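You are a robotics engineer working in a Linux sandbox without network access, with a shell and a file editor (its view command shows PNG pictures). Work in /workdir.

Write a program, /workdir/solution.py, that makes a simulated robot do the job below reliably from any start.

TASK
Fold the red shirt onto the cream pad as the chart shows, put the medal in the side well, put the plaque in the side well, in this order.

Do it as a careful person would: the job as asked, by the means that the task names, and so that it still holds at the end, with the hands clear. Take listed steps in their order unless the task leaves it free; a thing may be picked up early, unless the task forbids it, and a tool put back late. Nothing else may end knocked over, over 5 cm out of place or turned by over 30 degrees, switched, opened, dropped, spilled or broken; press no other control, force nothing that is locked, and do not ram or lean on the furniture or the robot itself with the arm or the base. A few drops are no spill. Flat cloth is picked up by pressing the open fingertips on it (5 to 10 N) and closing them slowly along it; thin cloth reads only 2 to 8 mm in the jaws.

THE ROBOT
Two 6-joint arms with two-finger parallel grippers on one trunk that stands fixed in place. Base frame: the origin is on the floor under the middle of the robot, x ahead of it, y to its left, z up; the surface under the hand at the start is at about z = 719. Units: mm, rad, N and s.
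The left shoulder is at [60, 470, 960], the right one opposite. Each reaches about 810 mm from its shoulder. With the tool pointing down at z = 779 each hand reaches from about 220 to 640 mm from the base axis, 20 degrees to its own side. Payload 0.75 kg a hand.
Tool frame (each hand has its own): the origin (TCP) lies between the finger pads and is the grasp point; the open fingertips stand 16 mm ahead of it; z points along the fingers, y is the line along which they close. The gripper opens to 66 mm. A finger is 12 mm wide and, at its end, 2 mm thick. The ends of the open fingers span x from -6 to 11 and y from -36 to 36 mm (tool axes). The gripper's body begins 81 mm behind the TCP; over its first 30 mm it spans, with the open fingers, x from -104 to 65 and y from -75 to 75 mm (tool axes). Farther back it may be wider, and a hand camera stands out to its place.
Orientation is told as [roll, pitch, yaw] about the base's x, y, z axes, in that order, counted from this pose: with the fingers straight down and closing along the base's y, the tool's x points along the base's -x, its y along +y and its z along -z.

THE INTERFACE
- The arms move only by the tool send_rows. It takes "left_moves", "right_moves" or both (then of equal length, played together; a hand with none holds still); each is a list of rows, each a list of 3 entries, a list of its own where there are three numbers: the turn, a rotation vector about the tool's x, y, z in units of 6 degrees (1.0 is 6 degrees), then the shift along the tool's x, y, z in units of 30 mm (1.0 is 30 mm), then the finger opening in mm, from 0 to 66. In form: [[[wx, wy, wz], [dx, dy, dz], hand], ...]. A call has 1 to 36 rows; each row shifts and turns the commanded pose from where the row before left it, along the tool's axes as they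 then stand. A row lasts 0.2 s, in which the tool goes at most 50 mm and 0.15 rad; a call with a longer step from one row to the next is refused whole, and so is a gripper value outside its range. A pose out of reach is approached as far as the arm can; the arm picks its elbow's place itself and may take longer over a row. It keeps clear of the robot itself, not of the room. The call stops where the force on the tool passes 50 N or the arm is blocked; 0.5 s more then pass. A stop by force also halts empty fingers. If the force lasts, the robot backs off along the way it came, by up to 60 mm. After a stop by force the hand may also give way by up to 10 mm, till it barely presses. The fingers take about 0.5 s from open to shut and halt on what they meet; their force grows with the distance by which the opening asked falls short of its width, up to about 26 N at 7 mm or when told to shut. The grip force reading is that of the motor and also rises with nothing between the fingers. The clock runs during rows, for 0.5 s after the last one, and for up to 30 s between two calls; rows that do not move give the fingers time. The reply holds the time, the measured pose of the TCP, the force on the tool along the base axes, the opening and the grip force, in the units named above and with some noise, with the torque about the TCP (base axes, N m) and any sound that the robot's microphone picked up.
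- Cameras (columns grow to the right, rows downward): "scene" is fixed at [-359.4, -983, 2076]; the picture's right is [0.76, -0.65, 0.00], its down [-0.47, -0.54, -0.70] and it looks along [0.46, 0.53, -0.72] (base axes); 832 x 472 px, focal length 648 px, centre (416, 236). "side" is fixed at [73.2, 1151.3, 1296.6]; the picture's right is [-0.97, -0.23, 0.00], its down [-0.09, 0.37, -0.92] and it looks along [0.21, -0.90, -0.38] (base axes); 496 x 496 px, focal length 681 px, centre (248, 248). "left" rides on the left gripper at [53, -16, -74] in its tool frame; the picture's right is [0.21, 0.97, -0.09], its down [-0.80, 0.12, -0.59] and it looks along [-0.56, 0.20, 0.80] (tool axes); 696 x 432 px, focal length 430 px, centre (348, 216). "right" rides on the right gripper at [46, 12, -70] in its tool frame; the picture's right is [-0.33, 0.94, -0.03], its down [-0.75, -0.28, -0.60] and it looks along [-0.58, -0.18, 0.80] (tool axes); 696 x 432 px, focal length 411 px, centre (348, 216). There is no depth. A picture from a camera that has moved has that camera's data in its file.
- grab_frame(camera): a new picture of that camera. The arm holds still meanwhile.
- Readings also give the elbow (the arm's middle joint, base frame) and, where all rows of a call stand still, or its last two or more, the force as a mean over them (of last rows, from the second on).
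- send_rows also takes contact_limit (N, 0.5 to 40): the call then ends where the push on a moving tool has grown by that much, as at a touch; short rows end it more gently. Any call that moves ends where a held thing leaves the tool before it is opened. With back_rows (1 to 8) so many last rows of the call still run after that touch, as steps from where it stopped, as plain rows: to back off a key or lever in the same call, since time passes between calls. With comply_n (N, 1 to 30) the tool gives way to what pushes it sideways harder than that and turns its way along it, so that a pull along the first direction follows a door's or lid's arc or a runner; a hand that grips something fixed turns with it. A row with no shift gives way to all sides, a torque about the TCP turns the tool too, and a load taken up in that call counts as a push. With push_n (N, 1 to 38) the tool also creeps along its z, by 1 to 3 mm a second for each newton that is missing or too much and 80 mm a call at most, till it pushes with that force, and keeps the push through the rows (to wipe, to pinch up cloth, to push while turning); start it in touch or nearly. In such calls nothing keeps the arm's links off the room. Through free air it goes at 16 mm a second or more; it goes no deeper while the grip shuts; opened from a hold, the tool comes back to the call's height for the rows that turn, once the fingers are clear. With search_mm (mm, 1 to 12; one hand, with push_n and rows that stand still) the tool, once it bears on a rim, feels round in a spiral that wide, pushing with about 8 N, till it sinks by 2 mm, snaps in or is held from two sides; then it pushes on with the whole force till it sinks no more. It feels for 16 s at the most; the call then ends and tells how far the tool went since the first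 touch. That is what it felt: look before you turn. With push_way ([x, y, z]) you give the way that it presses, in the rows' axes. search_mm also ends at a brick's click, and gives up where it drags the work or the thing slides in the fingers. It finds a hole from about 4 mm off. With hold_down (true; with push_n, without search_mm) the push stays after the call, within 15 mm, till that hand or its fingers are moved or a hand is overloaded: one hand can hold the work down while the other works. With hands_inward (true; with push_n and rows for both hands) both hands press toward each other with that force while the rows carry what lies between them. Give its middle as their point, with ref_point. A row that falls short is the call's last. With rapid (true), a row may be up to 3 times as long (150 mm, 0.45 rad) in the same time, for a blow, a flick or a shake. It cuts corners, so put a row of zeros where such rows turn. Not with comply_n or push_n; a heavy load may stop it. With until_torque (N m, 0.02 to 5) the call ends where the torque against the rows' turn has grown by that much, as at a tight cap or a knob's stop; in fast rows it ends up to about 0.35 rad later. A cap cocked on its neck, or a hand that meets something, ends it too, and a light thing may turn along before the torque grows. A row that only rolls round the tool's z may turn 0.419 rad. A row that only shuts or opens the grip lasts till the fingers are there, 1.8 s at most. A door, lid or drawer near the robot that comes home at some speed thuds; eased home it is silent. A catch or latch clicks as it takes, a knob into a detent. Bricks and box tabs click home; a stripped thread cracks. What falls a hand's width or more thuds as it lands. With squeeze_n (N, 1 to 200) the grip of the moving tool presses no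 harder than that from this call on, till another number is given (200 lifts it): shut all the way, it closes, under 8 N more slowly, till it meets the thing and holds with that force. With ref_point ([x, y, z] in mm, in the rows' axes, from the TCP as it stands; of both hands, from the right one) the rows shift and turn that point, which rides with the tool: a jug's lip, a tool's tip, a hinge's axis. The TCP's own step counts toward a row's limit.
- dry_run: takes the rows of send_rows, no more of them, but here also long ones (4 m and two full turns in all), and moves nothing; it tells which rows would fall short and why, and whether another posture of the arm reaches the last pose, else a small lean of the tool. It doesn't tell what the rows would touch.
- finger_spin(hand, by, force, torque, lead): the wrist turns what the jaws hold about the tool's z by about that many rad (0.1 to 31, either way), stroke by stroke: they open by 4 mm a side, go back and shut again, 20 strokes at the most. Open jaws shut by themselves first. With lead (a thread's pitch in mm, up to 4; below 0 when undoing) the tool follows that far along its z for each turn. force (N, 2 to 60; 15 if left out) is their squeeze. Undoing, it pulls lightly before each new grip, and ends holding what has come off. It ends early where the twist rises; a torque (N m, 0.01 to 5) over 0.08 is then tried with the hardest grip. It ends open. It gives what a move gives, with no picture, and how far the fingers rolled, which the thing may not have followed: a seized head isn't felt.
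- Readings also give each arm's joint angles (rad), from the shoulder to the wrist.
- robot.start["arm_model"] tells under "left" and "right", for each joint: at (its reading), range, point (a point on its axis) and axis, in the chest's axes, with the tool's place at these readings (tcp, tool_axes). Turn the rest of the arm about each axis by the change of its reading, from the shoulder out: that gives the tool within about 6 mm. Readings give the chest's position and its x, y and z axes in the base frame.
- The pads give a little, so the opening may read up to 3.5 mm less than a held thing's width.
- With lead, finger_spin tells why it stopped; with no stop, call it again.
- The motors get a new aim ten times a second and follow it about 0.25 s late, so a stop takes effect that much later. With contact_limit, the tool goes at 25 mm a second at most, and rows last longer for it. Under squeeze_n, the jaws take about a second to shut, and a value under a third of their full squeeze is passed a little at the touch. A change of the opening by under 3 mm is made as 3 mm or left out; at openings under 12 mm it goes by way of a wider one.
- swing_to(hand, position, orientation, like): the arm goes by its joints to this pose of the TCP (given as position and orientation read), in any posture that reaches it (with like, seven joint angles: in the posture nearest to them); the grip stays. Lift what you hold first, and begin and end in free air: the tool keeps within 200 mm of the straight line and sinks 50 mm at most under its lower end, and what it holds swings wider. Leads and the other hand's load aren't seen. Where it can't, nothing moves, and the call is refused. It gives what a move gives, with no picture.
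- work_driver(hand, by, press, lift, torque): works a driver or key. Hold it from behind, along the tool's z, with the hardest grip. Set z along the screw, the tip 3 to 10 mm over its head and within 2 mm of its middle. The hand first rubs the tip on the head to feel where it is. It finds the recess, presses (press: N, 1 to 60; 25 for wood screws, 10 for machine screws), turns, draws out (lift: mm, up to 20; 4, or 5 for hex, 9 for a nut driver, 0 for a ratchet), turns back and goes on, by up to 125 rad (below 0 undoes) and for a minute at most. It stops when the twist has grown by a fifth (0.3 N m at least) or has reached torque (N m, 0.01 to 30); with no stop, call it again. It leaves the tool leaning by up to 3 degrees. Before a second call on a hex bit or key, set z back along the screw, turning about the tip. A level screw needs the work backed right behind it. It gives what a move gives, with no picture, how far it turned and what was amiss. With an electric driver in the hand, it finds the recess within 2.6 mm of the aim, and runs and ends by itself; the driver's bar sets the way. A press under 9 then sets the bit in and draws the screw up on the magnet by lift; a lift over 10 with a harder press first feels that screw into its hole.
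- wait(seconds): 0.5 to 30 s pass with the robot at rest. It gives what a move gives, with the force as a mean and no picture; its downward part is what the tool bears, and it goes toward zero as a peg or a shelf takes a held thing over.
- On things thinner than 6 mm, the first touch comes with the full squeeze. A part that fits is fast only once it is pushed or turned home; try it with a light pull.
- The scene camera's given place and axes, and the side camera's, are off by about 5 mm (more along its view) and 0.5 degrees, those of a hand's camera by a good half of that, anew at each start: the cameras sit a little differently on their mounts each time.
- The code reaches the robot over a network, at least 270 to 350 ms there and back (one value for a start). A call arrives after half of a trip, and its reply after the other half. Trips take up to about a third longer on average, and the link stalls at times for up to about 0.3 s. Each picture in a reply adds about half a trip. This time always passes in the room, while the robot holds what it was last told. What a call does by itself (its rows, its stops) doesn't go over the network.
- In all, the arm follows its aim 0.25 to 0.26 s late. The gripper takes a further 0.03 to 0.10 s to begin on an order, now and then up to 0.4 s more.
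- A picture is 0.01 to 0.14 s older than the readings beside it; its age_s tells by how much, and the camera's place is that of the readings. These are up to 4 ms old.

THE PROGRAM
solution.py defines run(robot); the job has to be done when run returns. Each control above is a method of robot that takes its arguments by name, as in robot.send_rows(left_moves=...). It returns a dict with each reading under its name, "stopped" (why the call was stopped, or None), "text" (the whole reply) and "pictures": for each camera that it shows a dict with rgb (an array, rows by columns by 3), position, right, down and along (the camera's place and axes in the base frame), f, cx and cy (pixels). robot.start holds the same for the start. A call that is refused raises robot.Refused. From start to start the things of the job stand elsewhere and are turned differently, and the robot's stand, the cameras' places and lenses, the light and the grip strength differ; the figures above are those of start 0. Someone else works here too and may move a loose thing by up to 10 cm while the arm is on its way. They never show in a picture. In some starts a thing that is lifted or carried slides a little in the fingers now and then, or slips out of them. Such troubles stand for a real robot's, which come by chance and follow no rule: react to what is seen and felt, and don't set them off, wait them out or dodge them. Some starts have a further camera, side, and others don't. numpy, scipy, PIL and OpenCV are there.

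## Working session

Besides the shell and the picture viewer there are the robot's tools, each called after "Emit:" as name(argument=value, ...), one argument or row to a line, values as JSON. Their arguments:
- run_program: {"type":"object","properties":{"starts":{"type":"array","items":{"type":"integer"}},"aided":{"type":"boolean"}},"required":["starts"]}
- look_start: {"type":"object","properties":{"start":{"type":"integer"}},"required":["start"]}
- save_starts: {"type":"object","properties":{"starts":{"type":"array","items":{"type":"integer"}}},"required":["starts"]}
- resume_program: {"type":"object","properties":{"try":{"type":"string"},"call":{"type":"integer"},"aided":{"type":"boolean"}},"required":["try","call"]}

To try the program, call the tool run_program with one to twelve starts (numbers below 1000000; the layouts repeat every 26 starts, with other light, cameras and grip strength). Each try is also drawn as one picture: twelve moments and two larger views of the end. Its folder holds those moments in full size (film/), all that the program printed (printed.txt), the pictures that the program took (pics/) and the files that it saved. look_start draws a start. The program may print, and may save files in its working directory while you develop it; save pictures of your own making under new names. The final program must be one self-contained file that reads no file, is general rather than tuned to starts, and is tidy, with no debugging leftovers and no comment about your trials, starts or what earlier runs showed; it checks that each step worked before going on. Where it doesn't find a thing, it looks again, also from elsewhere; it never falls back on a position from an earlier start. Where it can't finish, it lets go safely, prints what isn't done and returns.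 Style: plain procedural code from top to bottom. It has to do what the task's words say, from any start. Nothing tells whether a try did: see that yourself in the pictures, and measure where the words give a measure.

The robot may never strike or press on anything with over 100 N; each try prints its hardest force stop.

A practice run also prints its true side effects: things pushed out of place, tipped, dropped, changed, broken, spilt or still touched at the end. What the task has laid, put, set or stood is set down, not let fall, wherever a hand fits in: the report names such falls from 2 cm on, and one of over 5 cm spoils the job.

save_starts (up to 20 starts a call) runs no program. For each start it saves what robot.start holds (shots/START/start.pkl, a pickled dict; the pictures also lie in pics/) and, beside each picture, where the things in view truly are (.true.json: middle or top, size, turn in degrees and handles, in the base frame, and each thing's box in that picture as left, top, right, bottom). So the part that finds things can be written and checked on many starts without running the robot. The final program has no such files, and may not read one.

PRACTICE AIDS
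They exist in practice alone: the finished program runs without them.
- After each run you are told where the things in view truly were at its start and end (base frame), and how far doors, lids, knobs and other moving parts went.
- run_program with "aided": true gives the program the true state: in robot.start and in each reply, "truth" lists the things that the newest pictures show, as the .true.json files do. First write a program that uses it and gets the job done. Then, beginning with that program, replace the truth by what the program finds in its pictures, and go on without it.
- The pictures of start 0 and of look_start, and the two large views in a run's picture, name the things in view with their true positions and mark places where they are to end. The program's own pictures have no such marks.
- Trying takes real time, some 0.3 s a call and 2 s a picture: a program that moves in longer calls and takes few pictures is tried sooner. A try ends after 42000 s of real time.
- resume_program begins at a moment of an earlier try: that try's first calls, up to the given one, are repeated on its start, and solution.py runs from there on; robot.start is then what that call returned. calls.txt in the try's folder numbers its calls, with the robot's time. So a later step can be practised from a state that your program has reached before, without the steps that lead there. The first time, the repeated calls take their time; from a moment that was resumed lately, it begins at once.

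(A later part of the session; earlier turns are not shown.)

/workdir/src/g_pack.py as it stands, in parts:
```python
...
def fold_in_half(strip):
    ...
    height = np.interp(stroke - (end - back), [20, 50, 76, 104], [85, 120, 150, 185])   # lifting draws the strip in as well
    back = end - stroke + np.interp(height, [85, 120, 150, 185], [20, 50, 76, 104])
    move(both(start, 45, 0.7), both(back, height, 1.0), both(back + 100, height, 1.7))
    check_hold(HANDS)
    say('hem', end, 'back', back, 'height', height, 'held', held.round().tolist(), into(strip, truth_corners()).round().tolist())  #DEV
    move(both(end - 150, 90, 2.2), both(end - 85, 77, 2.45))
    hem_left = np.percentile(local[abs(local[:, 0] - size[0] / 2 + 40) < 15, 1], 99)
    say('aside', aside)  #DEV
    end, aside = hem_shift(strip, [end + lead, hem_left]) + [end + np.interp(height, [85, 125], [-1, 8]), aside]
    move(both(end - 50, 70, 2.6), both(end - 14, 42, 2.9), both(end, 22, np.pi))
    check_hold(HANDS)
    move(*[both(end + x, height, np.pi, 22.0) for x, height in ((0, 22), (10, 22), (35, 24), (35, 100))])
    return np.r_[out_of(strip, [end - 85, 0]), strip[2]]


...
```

```bash
cd /workdir && cat dev/w3.py; python3 dev/w3.py 061 074 076 2>&1 | tail -50; cat dev/fin.py
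```

```text
exec(open('/workdir/dev/load.py').read())
import re
rows=[]; f=lambda k:np.array([float(v) for v in k.split()])
for a in sys.argv[1:]:
  for r in runs(a):
    L=load(r); g=[s for s in L['shots'] if 'smooth_on_pad' in s['stage']]
    if not g: continue
    k=max([i for i in range(1,len(g)) if g[i]['n']-g[i-1]['n']>4],default=0); g=g[k:]
    WORLD.update(g[-1]['world']); cloth=cloth_map(g,PAD_TOP+14)[0]; p,size=fit_rectangle(cloth,WORLD['pad'][2]); loc=into(p,TOP[cloth])
    t=g[-1]['truth']['red shirt']; c=into(p,t['own_corners']+[t['neck']])
    T=open((r if r.startswith('/') else '/workdir/runs/'+r)+'/out.txt').read()
    st,s0=map(f,re.findall(r'\nhalf \[(.*?)\] \[(.*?)\]',T)[-1]); t0=np.array(eval(re.findall(r'\nhalf .*?(\[\[.*\]\])',T)[-1]))
    m=re.findall(r'\nhem ([-\d.]+) back ([-\d.]+) height ([-\d.]+) held (\[\[.*?\]\])',T)[-1]; held=np.array(eval(m[3]))
    w=float(re.findall(r'fold_far_side/fold_over/move .* w([\d.]+)',T)[0])
    last=lambda k,i=-1: np.array(eval(re.findall('\n'+k+r' .*?(\[\[.*\]\])',T)[i])); ny=lambda t:t[4,1]-t[:2,1].mean()
    rows.append([L['start'],L['start']%26,*size,*(loc.max(0)-size/2),*(-loc.min(0)-size/2),size[0]/2-c[4,0],c[4,1],t0[4,1],s0[1],held[0,0]-held[1,0],float(m[2]),w*10,ny(last('packet'))-ny(t0),ny(c)-ny(t0),*into(WORLD['pad'],p),np.degrees(p[2]-WORLD['pad'][2])])
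print(*['%5s'%k for k in 'start lay len wid F L N R neck ny ny0 w0 d h grip S3 S4 px py ang'.split()])
for r in rows: print(*['%5.0f'%v for v in r])
R=np.array(rows); print(*['%5.0f'%v for v in R.mean(0)]); print(*['%5.1f'%v for v in R.std(0)])
for k in (4,5,7): print(*['%5.2f'%v for v in np.corrcoef(R.T)[k]])
start   lay   len   wid     F     L     N     R  neck    ny   ny0    w0     d     h  grip    S3    S4    px    py   ang
  471     3   209   163     7     3     3     4     5    18     9   152    -2    87    25   -26    -3    -2    -0    -2
  472     4   207   180    12     3     4     6     9     2    -3   161    18    90    24   -18    14    -9     4     1
  473     5   213   176     7     8     2     6    20    -6    -8   164    15   113    28    -3     6     6     3    -1
  478    10   219   176     5     7     7     5    35     0     7   164    13   125    23   -34   -13   -11     7    -3
  480    12   209   169     7     5     6     6    22    12    -4   158    15   115    22   -10    15    -3    -1     5
  481    13   212   180     3     4     2     3    20    -1    -3   165    27   106    24   -15     2     7     4    -4
  482    14   206   182     7     3     6     3     3     1     1   169     6    85    26   -22    -1     3    -1     5
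  483    15   210   167     3     3     6     5    19    -5    -5   156    11    85    27   -26    -4     1     5     2
  486    18   210   184    13     5     2     8     7    -1    -6   169    12    89    22   -16    10    -7     3     2
  487    19   219   179     8     9    10     7    33    -9   -16   168    13   112    23   -26     2     6     7     2
  488    20   199   205    12     2     3    30     2     4    20   169    10    85    22   -19     4     9    -4     5
  490    22   205   162     8     3     2     7     4    -8    -6   152    10    85    22   -15     2    -4     7     2
 3386     6   207   187    10     3     5     5    11     2    11   167    20   104    22   -43   -26     5     5     3
 3397    17   208   165     8     3     5    13    19   -14   -14   156    24    85    28   -35    -3     9     9     5
 3438     6   208   183     3     4     6     8    20    -1    12   162    19    85    20   -45   -15    13    -2     1
 3464     6   213   179     3     2     7     5    17    -4    -3   166    18    93    25   -22    -1    -2    -4     2
  422     6   213   188    10     9     4    15     8    12    -5   154    27    85    27   -19    27     9    -5    -2
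 3418    12   211   165    12     6     4     7    15    19     7   156     8   116    23    -2    13    -3     5     1
 3484     0   215   175     1    10     7     5    42    -3    -7   164    12    85    27   -18     3    10     2     1
 3486     2   210   170     2     2     6     8     8    -8    -0   158    12   104    22   -36   -18    -8    -0    -3
 3490     6   208   164    13     2     4     6    11     9     6   155     4    95    30   -29    -1    -0     6    -1
 3491     7   217   169     3    10     4     2    32     9    -3   160    16    85    26   -18    12     9     5     1
 3493     9   198   170    15     4     2     6     7    -4    -9   162    14    85    28   -13    10     2     7     2
 3495    11   207   180    10     4     4     5    -3   -10    -8   164    22    92    23   -29     3    -6     6     3
 3500    16   215   169    18     4     4     3     2   -18   -13   159    16    85    29   -33   -10    -9    -4    -1
 3501    17   208   182     8    11     2     8    18     4    -2   159    34    85    26   -22    21     2    -2    -5
 3504    20   207   177    11     5     4     5     1    -5     5   166    -2    85    19   -31   -17   -11    -4    -2
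 3508    24   215   169    12     5     6     3    17    12    11   154    22    85    22   -26     0    -4    -4    -2
 2080    11   210   175     8     5     5     7    15     0    -1   161    15    94    24   -23     1     0     2     1
1493.5   6.5   4.8   9.3   4.2   2.6   1.9   5.2  11.0   9.0   8.6   5.2   8.1  12.2   2.8  10.3  12.0   7.0   4.2   2.7
 0.10  0.35 -0.35  0.06  1.00 -0.17 -0.38  0.17 -0.60  0.03 -0.00 -0.06 -0.08 -0.15  0.13  0.11  0.17 -0.36 -0.03  0.13
-0.01 -0.05  0.54  0.09 -0.17  1.00  0.06 -0.09  0.59  0.17 -0.26  0.05  0.31  0.12  0.15  0.31  0.48  0.30 -0.03 -0.33
-0.19  0.19 -0.42  0.59  0.17 -0.09 -0.12  1.00 -0.21  0.05  0.28  0.10  0.08 -0.15 -0.11  0.06  0.21  0.33 -0.22  0.29
# close-ups of the shirt on the pad in runs of the clean program
import glob,sys,json,cv2,numpy as np
ims=[]; K=int(sys.argv[2]) if len(sys.argv)>2 else 1
for r in sorted(glob.glob('/workdir/runs/'+sys.argv[1]+'*')):
    got=[]
    for f in sorted(glob.glob(r+'/pics/*_left.png')):
        c=json.load(open(f[:-3]+'json')); p=np.array(c['position']); A=np.array([c['right'],c['down'],c['along']])
        if int(f.split('/')[-1][:3])<150 or p[2]<1050: continue
        ray=A.T@[0,-.12,1]; g=p+ray*(755-p[2])/ray[2]
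        if g[1]<270: continue
        X,Y=np.meshgrid(np.arange(230,-230,-1.),np.arange(230,-230,-1.),indexing='ij'); P=(np.dstack([X+g[0],Y+g[1],0*X+755])-p)@A.T
        im=cv2.remap(cv2.imread(f),(P[...,:2]/P[...,2:]*c['f']+[c['cx'],c['cy']]).astype(np.float32),None,cv2.INTER_LINEAR)
        m=(im[...,2]>1.7*im[...,1].astype(float)+5).astype(np.uint8)
        if m[160:300,160:300].mean()<.5: continue
        n,l,s,ce=cv2.connectedComponentsWithStats(m); k=1+s[1:,4].argmax(); (cx,cy),wh,a=cv2.minAreaRect(np.argwhere(l==k)[:,::-1].astype(np.float32)); a=(a+45)%90-45
        M=cv2.getRotationMatrix2D((cx,cy),a,1); M[:,2]+=[150-cx,150-cy]; o=cv2.warpAffine(im,M,(340,300)); o=(255*np.clip(o/np.percentile(o,98),0,1)**.85).astype(np.uint8)
        cv2.rectangle(o,(60,40),(240,260),(255,255,0)); cv2.putText(o,r.split('start')[-1]+' #'+f.split('/')[-1][:3],(3,15),0,.5,(255,255,0),2); got.append(o)
    if got: ims.append(got[min(K,len(got)-1)])
while len(ims)%4: ims.append(ims[0]*0)
cv2.imwrite('/workdir/tmp/m.png',np.vstack([np.hstack(ims[i:i+4]) for i in range(0,len(ims),4)]))
```

```bash
cd /workdir && sed -i 's/np.interp(height, \[85, 125\], \[-1, 8\])/np.interp(height, [85, 125], [-7, 7])/' src/g_pack.py && grep -n "\[85, 125\]" src/g_pack.py && sh dev/final.sh && cp solution.py tmp/final_3.py && python3 -m pyflakes solution.py 2>/dev/null | head
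```

```text
127:    end, aside = hem_shift(strip, [end + lead, hem_left]) + [end + np.interp(height, [85, 125], [-7, 7]), aside]
1489 solution.py
0
```

Emit:
run_program(
  starts=[4160,4161,4162,4163,4164,4165,4166,4167,4168,4169,4170,4171],
)

```text
start 4160: the simulator could not run this start; take another

start 4161: the simulator could not run this start; take another

start 4162: the simulator could not run this start; take another

start 4163: the simulator could not run this start; take another

start 4164: the simulator could not run this start; take another

start 4165: the simulator could not run this start; take another

start 4166: the simulator could not run this start; take another

start 4167: the simulator could not run this start; take another

start 4168: the simulator could not run this start; take another

start 4169: the simulator could not run this start; take another

start 4170: the simulator could not run this start; take another

start 4171: the simulator could not run this start; take another
```

```bash
cd /workdir && df -h . /tmp | cat && du -sh runs tmp shots 2>/dev/null; ls runs | tail -5; free -g; python3 -c "import solution; print('ok')"
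```

```text
Filesystem      Size  Used Avail Use% Mounted on
/dev/vda        252G   17G   65G  21% /
/dev/vda        252G   17G   65G  21% /
15G	runs
331M	tmp
164M	shots
077_start4167
077_start4168
077_start4169
077_start4170
077_start4171
               total        used        free      shared  buff/cache   available
Mem:               3           0           3           0           0           3
Swap:              0           0           0
ok
```

Emit:
look_start(
  start=4172,
)

```text
t: 0.0
left_position: [375.9, 182.5, 981.7]
left_orientation: [0.016, 0.015, -0.004]
left_force: [-0.4, 0.4, 0.2]
left_torque: [-0.02, -0.01, -0.01]
left_gripper_width: 66.0
left_grip_force: 0.0
left_joint angles: [0.738, 0.267, 0.0, 1.48, 0.0, 1.419, 0.735]
left_elbow: [161.1, 377.9, 1234.1]
right_position: [273.9, -90.9, 1060.1]
right_orientation: [-0.019, 0.012, 0.005]
right_force: [0.5, 0.5, 0.1]
right_torque: [0.0, 0.0, 0.03]
right_gripper_width: 66.0
right_grip_force: 0.1
right_joint angles: [1.056, 0.284, 0.0, 1.19, 0.002, 1.689, 1.051]
right_elbow: [130.1, -347.0, 1230.9]
chest position: [-0.1, 0.0, 959.9]
chest axes: [[1.0, 0.0, 0.0], [0.0, 1.0, 0.0], [0.0, 0.0, 1.0]]
pictures: runs/078_start4172/pics/000_scene.png, runs/078_start4172/pics/000_right.png, runs/078_start4172/pics/000_left.png, runs/078_start4172/pics/000_side.png
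```

```bash
cd /workdir && ls -la runs/077_start4160 runs/077_start4171; ls runs/077_start4160/* | head -30; for d in runs/077_*; do echo $d $(ls $d/pics 2>/dev/null | wc -l) $(cat $d/printed.txt 2>/dev/null); done; du -sh runs/* | sort -h | tail -3
```

```text
runs/077_start4160:
total 104
drwxr-xr-x   4 agent agent  4096 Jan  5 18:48 .
drwxr-xr-x 341 agent agent 12288 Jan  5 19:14 ..
drwxr-xr-x   2 agent agent 12288 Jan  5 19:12 .link
drwxr-xr-x   2 agent agent  4096 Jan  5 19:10 pics
-rw-r--r--   1 agent agent     0 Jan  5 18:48 printed.txt
-rw-r--r--   1 agent agent 71690 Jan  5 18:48 solution.py

runs/077_start4171:
total 104
drwxr-xr-x   4 agent agent  4096 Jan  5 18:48 .
drwxr-xr-x 341 agent agent 12288 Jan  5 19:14 ..
drwxr-xr-x   2 agent agent 12288 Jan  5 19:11 .link
drwxr-xr-x   2 agent agent  4096 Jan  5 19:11 pics
-rw-r--r--   1 agent agent     0 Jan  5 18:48 printed.txt
-rw-r--r--   1 agent agent 71690 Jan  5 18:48 solution.py
runs/077_start4160/printed.txt
runs/077_start4160/solution.py

runs/077_start4160/pics:
000_left.json
000_left.png
000_right.json
000_right.png
000_scene.json
000_scene.png
000_side.json
000_side.png
002_left.json
002_left.png
003_right.json
003_right.png
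006_left.json
006_left.png
007_right.json
007_right.png
010_left.json
010_left.png
011_right.json
011_right.png
013_left.json
013_left.png
014_right.json
014_right.png
017_left.json
017_left.png
runs/077_start4160 118
runs/077_start4161 108
runs/077_start4162 124
runs/077_start4163 134
runs/077_start4164 122
runs/077_start4165 116
runs/077_start4166 126 Carrying the plaque: a move was stopped in row 7 (right hand): the held thing left the tool; the commanded pose is now the measured one Carrying the plaque: a move was stopped in row 9 (right hand): the held thing left the tool; the commanded pose is now the measured one
runs/077_start4167 126
runs/077_start4168 114
runs/077_start4169 122
runs/077_start4170 114
runs/077_start4171 120
76M	runs/059_start444
77M	runs/059_start446
81M	runs/076_start3500
```

Emit:
run_program(
  starts=[4186,4187,4188,4189,4190,4191,4192,4193,4194,4195,4196,4197],
)

```text
start 4186: the program ran to its end; ended at 567 s after 284 calls; force stops 0; side effects: none; picture: runs/079_start4186/film.png
truly, at the start (base frame, mm): red shirt middle [338.0, -97.0, 741.0], its own corners (two of the hem, then the upper outer ends) [[286.0, -117.0, 722.0], [342.0, -92.0, 721.0], [366.0, -161.0, 720.0], [302.0, 21.0, 721.0]], the middle of its top edge [386.0, -65.0, 721.0], 22% lying open; medal middle [260.0, -348.0, 728.0], turned -116.0 degrees; side well top [426.0, 289.0, 725.0], turned -94.0 degrees; plaque middle [420.0, -305.0, 728.0], turned 114.0 degrees
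truly, at the end (base frame, mm): red shirt middle [431.0, 441.0, 748.0], its own corners (two of the hem, then the upper outer ends) [[542.0, 458.0, 748.0], [550.0, 398.0, 746.0], [431.0, 498.0, 746.0], [443.0, 407.0, 750.0]], the middle of its top edge [522.0, 418.0, 744.0], 27% lying open; medal middle [477.0, 280.0, 734.0], turned -4.0 degrees; side well top [425.0, 289.0, 725.0], turned -94.0 degrees; plaque middle [382.0, 291.0, 734.0], turned 85.0 degrees; pad middle [436.0, 442.0, 733.0]; shadow box middle [433.0, 399.0, 735.0], turned -94.0 degrees; spray bottle trigger middle [496.0, -743.0, 1084.0], turned to -0.0 degrees (shut 0.0, open 20.0); spray bottle middle [517.0, -772.0, 994.0], turned -54.0 degrees
truly, parts that move: spray bottle trigger turns from 0 (shut) to 20 (open) degrees: -0 at the start, -0 to -0 on the way, -0 at the end; white frame strut turns from 0 (shut) to 38 (open) degrees: 38.4 at the start, 38.4 to 38.4 on the way, 38.4 at the end
The shirt is 210 by 178 mm, 5 mm off the middle and 1 degrees askew; it sticks out by 8 mm at most.

start 4187: the program ran to its end; ended at 587 s after 293 calls; force stops 0; side effects: none; picture: runs/079_start4187/film.png
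truly, at the start (base frame, mm): red shirt middle [354.0, -26.0, 742.0], its own corners (two of the hem, then the upper outer ends) [[301.0, -45.0, 723.0], [358.0, -21.0, 722.0], [380.0, -91.0, 721.0], [321.0, 92.0, 721.0]], the middle of its top edge [403.0, 4.0, 722.0], 22% lying open; medal middle [426.0, -229.0, 730.0], turned -90.0 degrees; side well top [427.0, 333.0, 726.0], turned -92.0 degrees; plaque middle [267.0, -283.0, 729.0], turned 63.0 degrees; shadow box middle [430.0, 443.0, 736.0], turned -92.0 degrees
truly, at the end (base frame, mm): red shirt middle [424.0, 490.0, 749.0], its own corners (two of the hem, then the upper outer ends) [[542.0, 537.0, 751.0], [539.0, 474.0, 751.0], [455.0, 572.0, 747.0], [426.0, 475.0, 751.0]], the middle of its top edge [515.0, 464.0, 748.0], 27% lying open; medal middle [479.0, 332.0, 736.0], turned -1.0 degrees; side well top [426.0, 334.0, 726.0], turned -92.0 degrees; plaque middle [380.0, 338.0, 735.0], turned 88.0 degrees; shadow box middle [430.0, 445.0, 736.0], turned -92.0 degrees; pad middle [431.0, 488.0, 734.0]
truly, parts that move: white frame strut turns from 0 (shut) to 38 (open) degrees: 38.4 at the start, 38.4 to 38.4 on the way, 38.4 at the end
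The shirt is 217 by 176 mm, 0 mm off the middle and 1 degrees askew; it sticks out by 8 mm at most.

start 4188: the program ran to its end; ended at 544 s after 284 calls; force stops 0; side effects: none; picture: runs/079_start4188/film.png
truly, at the start (base frame, mm): red shirt middle [407.0, -23.0, 748.0], its own corners (two of the hem, then the upper outer ends) [[352.0, -31.0, 729.0], [412.0, -19.0, 728.0], [421.0, -92.0, 727.0], [397.0, 99.0, 727.0]], the middle of its top edge [461.0, -2.0, 728.0], 22% lying open; medal middle [433.0, -235.0, 735.0], turned -121.0 degrees; side well top [485.0, 293.0, 732.0], turned -101.0 degrees; plaque middle [283.0, -255.0, 734.0], turned 167.0 degrees; shadow box middle [506.0, 402.0, 742.0], turned -101.0 degrees
truly, at the end (base frame, mm): red shirt middle [515.0, 439.0, 755.0], its own corners (two of the hem, then the upper outer ends) [[620.0, 449.0, 753.0], [613.0, 369.0, 764.0], [501.0, 446.0, 749.0], [547.0, 413.0, 760.0]], the middle of its top edge [601.0, 408.0, 751.0], 27% lying open; medal middle [532.0, 282.0, 741.0], turned -101.0 degrees; side well top [485.0, 292.0, 732.0], turned -101.0 degrees; plaque middle [442.0, 299.0, 740.0], turned 79.0 degrees; shadow box middle [505.0, 401.0, 742.0], turned -101.0 degrees; pad middle [513.0, 443.0, 740.0]; spray bottle trigger middle [597.0, -748.0, 1091.0], turned to -0.0 degrees (shut 0.0, open 20.0)
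truly, parts that move: spray bottle trigger turns from 0 (shut) to 20 (open) degrees: -0 at the start, -0 to -0 on the way, -0 at the end; white frame strut turns from 0 (shut) to 38 (open) degrees: 38.4 at the start, 38.4 to 38.4 on the way, 38.4 at the end
The shirt is 205 by 190 mm, 9 mm off the middle and 2 degrees askew; it sticks out by 10 mm at most.
Carrying the plaque: a move was stopped in row 12 (right hand): the held thing left the tool; the commanded pose is now the measured one

start 4189: the program ran to its end; ended at 552 s after 282 calls; force stops 0; side effects: none; picture: runs/079_start4189/film.png
truly, at the start (base frame, mm): red shirt middle [361.0, -196.0, 749.0], its own corners (two of the hem, then the upper outer ends) [[306.0, -208.0, 730.0], [366.0, -191.0, 729.0], [379.0, -263.0, 729.0], [342.0, -74.0, 729.0]], the middle of its top edge [413.0, -171.0, 729.0], 22% lying open; medal middle [348.0, -421.0, 736.0], turned -106.0 degrees; side well top [385.0, 168.0, 733.0], turned -92.0 degrees; plaque middle [464.0, -389.0, 736.0], turned -51.0 degrees; shadow box middle [389.0, 278.0, 743.0], turned -92.0 degrees; pad middle [391.0, 321.0, 741.0]
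truly, at the end (base frame, mm): red shirt middle [383.0, 327.0, 757.0], its own corners (two of the hem, then the upper outer ends) [[482.0, 342.0, 757.0], [477.0, 326.0, 761.0], [415.0, 378.0, 760.0], [402.0, 276.0, 763.0]], the middle of its top edge [486.0, 324.0, 760.0], 24% lying open; medal middle [432.0, 168.0, 742.0], turned -2.0 degrees; side well top [382.0, 171.0, 733.0], turned -93.0 degrees; plaque middle [336.0, 177.0, 742.0], turned -93.0 degrees; pad middle [390.0, 325.0, 741.0]; shadow box middle [388.0, 282.0, 743.0], turned -93.0 degrees; large picture frame middle [673.0, 390.0, 735.0], turned 94.0 degrees; grey frame glass middle [673.0, 390.0, 734.0], turned 94.0 degrees; spotted backing board middle [673.0, 390.0, 732.0], turned 94.0 degrees
truly, parts that move: white frame strut turns from 0 (shut) to 38 (open) degrees: 38.4 at the start, 38.4 to 38.4 on the way, 38.4 at the end; spray bottle trigger turns from 0 (shut) to 20 (open) degrees: -0 at the start, -0 to -0 on the way, -0 at the end
The shirt is 210 by 165 mm, 9 mm off the middle and 1 degrees askew; it sticks out by 10 mm at most.
Carrying the plaque: a move was stopped in row 8 (left hand): the held thing left the tool; the commanded pose is now the measured one

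start 4190: the program ran to its end; ended at 543 s after 280 calls; force stops 0; side effects: none; picture: runs/079_start4190/film.png
truly, at the start (base frame, mm): red shirt middle [380.0, 11.0, 743.0], its own corners (two of the hem, then the upper outer ends) [[325.0, 7.0, 724.0], [386.0, 15.0, 723.0], [389.0, -58.0, 722.0], [379.0, 135.0, 723.0]], the middle of its top edge [436.0, 28.0, 723.0], 22% lying open; medal middle [336.0, -367.0, 730.0], turned -87.0 degrees; side well top [343.0, 331.0, 727.0], turned -86.0 degrees; plaque middle [427.0, -358.0, 730.0], turned -157.0 degrees
truly, at the end (base frame, mm): red shirt middle [321.0, 486.0, 749.0], its own corners (two of the hem, then the upper outer ends) [[428.0, 522.0, 749.0], [447.0, 462.0, 753.0], [324.0, 538.0, 750.0], [344.0, 456.0, 752.0]], the middle of its top edge [412.0, 485.0, 747.0], 28% lying open; medal middle [391.0, 339.0, 736.0], turned 4.0 degrees; plaque middle [291.0, 333.0, 736.0], turned -85.0 degrees; shadow box middle [335.0, 443.0, 737.0], turned -86.0 degrees; pad middle [331.0, 487.0, 735.0]; large picture frame middle [641.0, 479.0, 729.0], turned 96.0 degrees; grey frame glass middle [641.0, 479.0, 728.0], turned 96.0 degrees; spotted backing board middle [641.0, 479.0, 726.0], turned 96.0 degrees
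truly, parts that move: spray bottle trigger turns from 0 (shut) to 20 (open) degrees: -0 at the start, -0 to -0 on the way, -0 at the end; white frame strut turns from 0 (shut) to 38 (open) degrees: 38.4 at the start, 38.4 to 38.4 on the way, 38.4 at the end
The shirt is 214 by 183 mm, 3 mm off the middle and 0 degrees askew; it sticks out by 9 mm at most.
Carrying the medal: a move was stopped in row 8 (right hand): the held thing left the tool; the commanded pose is now the measured one

start 4191: the program ran to its end; ended at 553 s after 276 calls; force stops 0; side effects: none; picture: runs/079_start4191/film.png
truly, at the start (base frame, mm): red shirt middle [400.0, 58.0, 735.0], its own corners (two of the hem, then the upper outer ends) [[347.0, 41.0, 716.0], [405.0, 63.0, 715.0], [425.0, -7.0, 714.0], [370.0, 177.0, 715.0]], the middle of its top edge [450.0, 87.0, 715.0], 22% lying open; medal middle [268.0, -232.0, 723.0], turned -74.0 degrees; side well top [491.0, 334.0, 719.0], turned -103.0 degrees; plaque middle [396.0, -284.0, 722.0], turned -86.0 degrees
truly, at the end (base frame, mm): red shirt middle [517.0, 485.0, 742.0], its own corners (two of the hem, then the upper outer ends) [[633.0, 484.0, 745.0], [633.0, 416.0, 748.0], [537.0, 549.0, 740.0], [522.0, 442.0, 746.0]], the middle of its top edge [603.0, 445.0, 739.0], 29% lying open; medal middle [545.0, 327.0, 729.0], turned -12.0 degrees; side well top [491.0, 334.0, 719.0], turned -103.0 degrees; plaque middle [444.0, 345.0, 728.0], turned -103.0 degrees; shadow box middle [516.0, 441.0, 729.0], turned -103.0 degrees; pad middle [526.0, 483.0, 727.0]; spray bottle middle [477.0, -738.0, 988.0], turned -82.0 degrees
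truly, parts that move: white frame strut turns from 0 (shut) to 38 (open) degrees: 38.4 at the start, 38.4 to 38.4 on the way, 38.4 at the end
The shirt is 225 by 185 mm, 2 mm off the middle and 1 degrees askew; it sticks out by 8 mm at most.

start 4192: the program ran to its end; ended at 585 s after 296 calls; force stops 0; side effects: none; picture: runs/079_start4192/film.png
truly, at the start (base frame, mm): red shirt middle [445.0, 117.0, 748.0], its own corners (two of the hem, then the upper outer ends) [[394.0, 96.0, 729.0], [450.0, 122.0, 728.0], [475.0, 53.0, 727.0], [407.0, 234.0, 727.0]], the middle of its top edge [493.0, 150.0, 728.0], 22% lying open; medal middle [609.0, -136.0, 736.0], turned -73.0 degrees; side well top [348.0, 410.0, 732.0], turned -85.0 degrees; plaque middle [501.0, -168.0, 734.0], turned 25.0 degrees; shadow box middle [339.0, 520.0, 742.0], turned -85.0 degrees; pad middle [336.0, 563.0, 740.0]
truly, at the end (base frame, mm): red shirt middle [335.0, 568.0, 755.0], its own corners (two of the hem, then the upper outer ends) [[429.0, 629.0, 755.0], [445.0, 553.0, 754.0], [322.0, 562.0, 749.0], [356.0, 544.0, 757.0]], the middle of its top edge [434.0, 568.0, 751.0], 27% lying open; medal middle [395.0, 419.0, 742.0], turned -176.0 degrees; side well top [347.0, 411.0, 732.0], turned -86.0 degrees; plaque middle [298.0, 408.0, 740.0], turned -86.0 degrees; shadow box middle [338.0, 521.0, 742.0], turned -86.0 degrees; pad middle [334.0, 563.0, 740.0]
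truly, parts that move: spray bottle trigger turns from 0 (shut) to 20 (open) degrees: -0 at the start, -0 to -0 on the way, -0 at the end; white frame strut turns from 0 (shut) to 38 (open) degrees: 38.4 at the start, 38.4 to 38.4 on the way, 38.4 at the end
The shirt is 208 by 181 mm, 6 mm off the middle and 3 degrees askew; it sticks out by 7 mm at most.
Carrying the medal: a move was stopped in row 8 (right hand): the held thing left the tool; the commanded pose is now the measured one
Carrying the medal: a move was stopped in row 9 (left hand): the held thing left the tool; the commanded pose is now the measured one

start 4193: the program ran to its end; ended at 526 s after 270 calls; force stops 0; side effects: none; picture: runs/079_start4193/film.png
truly, at the start (base frame, mm): red shirt middle [350.0, 160.0, 738.0], its own corners (two of the hem, then the upper outer ends) [[295.0, 149.0, 719.0], [355.0, 165.0, 717.0], [367.0, 92.0, 717.0], [334.0, 282.0, 717.0]], the middle of its top edge [403.0, 183.0, 718.0], 22% lying open; medal middle [244.0, -200.0, 726.0], turned -119.0 degrees; side well top [393.0, 459.0, 722.0], turned -99.0 degrees; plaque middle [400.0, -154.0, 725.0], turned 161.0 degrees; shadow box middle [411.0, 568.0, 732.0], turned -99.0 degrees
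truly, at the end (base frame, mm): red shirt middle [415.0, 608.0, 745.0], its own corners (two of the hem, then the upper outer ends) [[539.0, 629.0, 749.0], [522.0, 563.0, 744.0], [420.0, 618.0, 739.0], [399.0, 539.0, 749.0]], the middle of its top edge [508.0, 606.0, 740.0], 26% lying open; medal middle [446.0, 448.0, 732.0], turned 171.0 degrees; side well top [393.0, 459.0, 722.0], turned -99.0 degrees; plaque middle [343.0, 467.0, 731.0], turned 80.0 degrees; spray bottle trigger middle [523.0, -672.0, 1081.0], turned to -0.0 degrees (shut 0.0, open 20.0); shadow box middle [411.0, 568.0, 732.0], turned -99.0 degrees; pad middle [418.0, 611.0, 730.0]; spray bottle middle [560.0, -674.0, 991.0], turned -4.0 degrees
truly, parts that move: spray bottle trigger turns from 0 (shut) to 20 (open) degrees: -0 at the start, -0 to -0 on the way, -0 at the end; white frame strut turns from 0 (shut) to 38 (open) degrees: 38.4 at the start, 38.4 to 38.4 on the way, 38.4 at the end
Carrying the medal: a move was stopped in row 1 (right hand): the held thing left the tool; the commanded pose is now the measured one
The shirt is 210 by 175 mm, 7 mm off the middle and 3 degrees askew; it sticks out by 8 mm at most.

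start 4194: the program ran to its end; ended at 570 s after 277 calls; force stops 0; side effects: none; picture: runs/079_start4194/film.png
truly, at the start (base frame, mm): red shirt middle [399.0, -20.0, 746.0], its own corners (two of the hem, then the upper outer ends) [[344.0, -24.0, 727.0], [405.0, -16.0, 726.0], [408.0, -90.0, 726.0], [400.0, 103.0, 726.0]], the middle of its top edge [455.0, -4.0, 726.0], 22% lying open; medal middle [324.0, -254.0, 735.0], turned -107.0 degrees; side well top [395.0, 351.0, 730.0], turned -89.0 degrees; plaque middle [437.0, -257.0, 733.0], turned -157.0 degrees; shadow box middle [392.0, 461.0, 740.0], turned -89.0 degrees
truly, at the end (base frame, mm): red shirt middle [384.0, 510.0, 754.0], its own corners (two of the hem, then the upper outer ends) [[494.0, 542.0, 758.0], [490.0, 513.0, 756.0], [416.0, 566.0, 752.0], [391.0, 452.0, 756.0]], the middle of its top edge [478.0, 520.0, 760.0], 26% lying open; medal middle [442.0, 354.0, 741.0], turned -89.0 degrees; side well top [393.0, 353.0, 730.0], turned -89.0 degrees; plaque middle [346.0, 352.0, 739.0], turned 91.0 degrees; shadow box middle [391.0, 463.0, 740.0], turned -89.0 degrees; pad middle [389.0, 506.0, 738.0]
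truly, parts that move: spray bottle trigger turns from 0 (shut) to 20 (open) degrees: -0 at the start, -0 to -0 on the way, -0 at the end; white frame strut turns from 0 (shut) to 38 (open) degrees: 38.4 at the start, 38.4 to 38.4 on the way, 38.4 at the end
The shirt is 209 by 173 mm, 4 mm off the middle and 1 degrees askew; it sticks out by 7 mm at most.
Carrying the plaque: a move was stopped in row 17 (right hand): the held thing left the tool; the commanded pose is now the measured one

start 4195: the program ran to its end; ended at 588 s after 308 calls; force stops 0; side effects: none; picture: runs/079_start4195/film.png
truly, at the start (base frame, mm): red shirt middle [448.0, 23.0, 733.0], its own corners (two of the hem, then the upper outer ends) [[412.0, -20.0, 714.0], [449.0, 30.0, 712.0], [504.0, -19.0, 712.0], [359.0, 108.0, 712.0]], the middle of its top edge [474.0, 74.0, 713.0], 22% lying open; medal middle [394.0, -269.0, 721.0], turned -99.0 degrees; side well top [452.0, 256.0, 717.0], turned -86.0 degrees; plaque middle [561.0, -321.0, 719.0], turned 158.0 degrees
truly, at the end (base frame, mm): red shirt middle [432.0, 411.0, 739.0], its own corners (two of the hem, then the upper outer ends) [[531.0, 454.0, 737.0], [548.0, 391.0, 742.0], [428.0, 447.0, 736.0], [446.0, 388.0, 740.0]], the middle of its top edge [518.0, 406.0, 734.0], 27% lying open; medal middle [506.0, 262.0, 727.0], turned 4.0 degrees; side well top [452.0, 256.0, 717.0], turned -86.0 degrees; plaque middle [402.0, 254.0, 725.0], turned 94.0 degrees; pad middle [439.0, 409.0, 725.0]; shadow box middle [443.0, 366.0, 727.0], turned -86.0 degrees
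truly, parts that move: white frame strut turns from 0 (shut) to 38 (open) degrees: 38.4 at the start, 38.4 to 38.4 on the way, 38.4 at the end; spray bottle trigger turns from 0 (shut) to 20 (open) degrees: -0 at the start, -0 to -0 on the way, -0 at the end
The shirt is 213 by 186 mm, 3 mm off the middle and 1 degrees askew; it sticks out by 5 mm at most.
Carrying the medal: a move was stopped in row 7 (left hand): the held thing left the tool; the commanded pose is now the measured one

start 4196: the program ran to its end; ended at 536 s after 265 calls; force stops 0; side effects: none; picture: runs/079_start4196/film.png
truly, at the start (base frame, mm): red shirt middle [467.0, 54.0, 734.0], its own corners (two of the hem, then the upper outer ends) [[420.0, 24.0, 715.0], [470.0, 60.0, 714.0], [507.0, -3.0, 713.0], [408.0, 162.0, 714.0]], the middle of its top edge [507.0, 94.0, 714.0], 22% lying open; medal middle [409.0, -233.0, 723.0], turned -64.0 degrees; side well top [412.0, 411.0, 718.0], turned -70.0 degrees; plaque middle [588.0, -181.0, 721.0], turned 99.0 degrees; shadow box middle [374.0, 514.0, 728.0], turned -70.0 degrees; pad middle [359.0, 555.0, 726.0]
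truly, at the end (base frame, mm): red shirt middle [355.0, 563.0, 742.0], its own corners (two of the hem, then the upper outer ends) [[448.0, 630.0, 741.0], [457.0, 585.0, 746.0], [366.0, 646.0, 739.0], [386.0, 510.0, 746.0]], the middle of its top edge [453.0, 585.0, 749.0], 25% lying open; medal middle [459.0, 431.0, 729.0], turned 21.0 degrees; side well top [409.0, 412.0, 718.0], turned -70.0 degrees; plaque middle [364.0, 397.0, 727.0], turned -70.0 degrees; shadow box middle [372.0, 516.0, 728.0], turned -70.0 degrees; pad middle [357.0, 555.0, 726.0]
truly, parts that move: spray bottle trigger turns from 0 (shut) to 20 (open) degrees: -0 at the start, -0 to -0 on the way, -0 at the end; white frame strut turns from 0 (shut) to 38 (open) degrees: 38.4 at the start, 38.4 to 38.4 on the way, 38.4 at the end
The shirt is 212 by 168 mm, 6 mm off the middle and 3 degrees askew; it sticks out by 8 mm at most.

start 4197: the program ran to its end; ended at 557 s after 279 calls; force stops 0; side effects: none; picture: runs/079_start4197/film.png
truly, at the start (base frame, mm): red shirt middle [326.0, -104.0, 743.0], its own corners (two of the hem, then the upper outer ends) [[280.0, -134.0, 724.0], [329.0, -97.0, 723.0], [368.0, -160.0, 722.0], [266.0, 3.0, 723.0]], the middle of its top edge [366.0, -62.0, 723.0], 22% lying open; medal middle [304.0, -270.0, 731.0], turned -99.0 degrees; side well top [435.0, 284.0, 727.0], turned -97.0 degrees; plaque middle [424.0, -330.0, 729.0], turned 145.0 degrees; shadow box middle [448.0, 393.0, 737.0], turned -97.0 degrees; pad middle [454.0, 436.0, 735.0]
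truly, at the end (base frame, mm): red shirt middle [450.0, 448.0, 752.0], its own corners (two of the hem, then the upper outer ends) [[562.0, 476.0, 753.0], [556.0, 446.0, 756.0], [429.0, 421.0, 748.0], [453.0, 422.0, 758.0]], the middle of its top edge [543.0, 443.0, 763.0], 26% lying open; medal middle [488.0, 280.0, 737.0], turned -97.0 degrees; side well top [435.0, 285.0, 727.0], turned -97.0 degrees; plaque middle [393.0, 292.0, 735.0], turned 83.0 degrees; pad middle [453.0, 437.0, 735.0]; shadow box middle [449.0, 395.0, 737.0], turned -97.0 degrees; spray bottle trigger middle [570.0, -791.0, 1086.0], turned to -0.0 degrees (shut 0.0, open 20.0)
truly, parts that move: spray bottle trigger turns from 0 (shut) to 20 (open) degrees: -0 at the start, -0 to -0 on the way, -0 at the end; white frame strut turns from 0 (shut) to 38 (open) degrees: 38.4 at the start, 38.4 to 38.4 on the way, 38.4 at the end
The shirt is 210 by 181 mm, 8 mm off the middle and 4 degrees askew; it sticks out by 8 mm at most.
```

```bash
cd /workdir && python3 dev/fin.py 079
```

```text
(no output)
```

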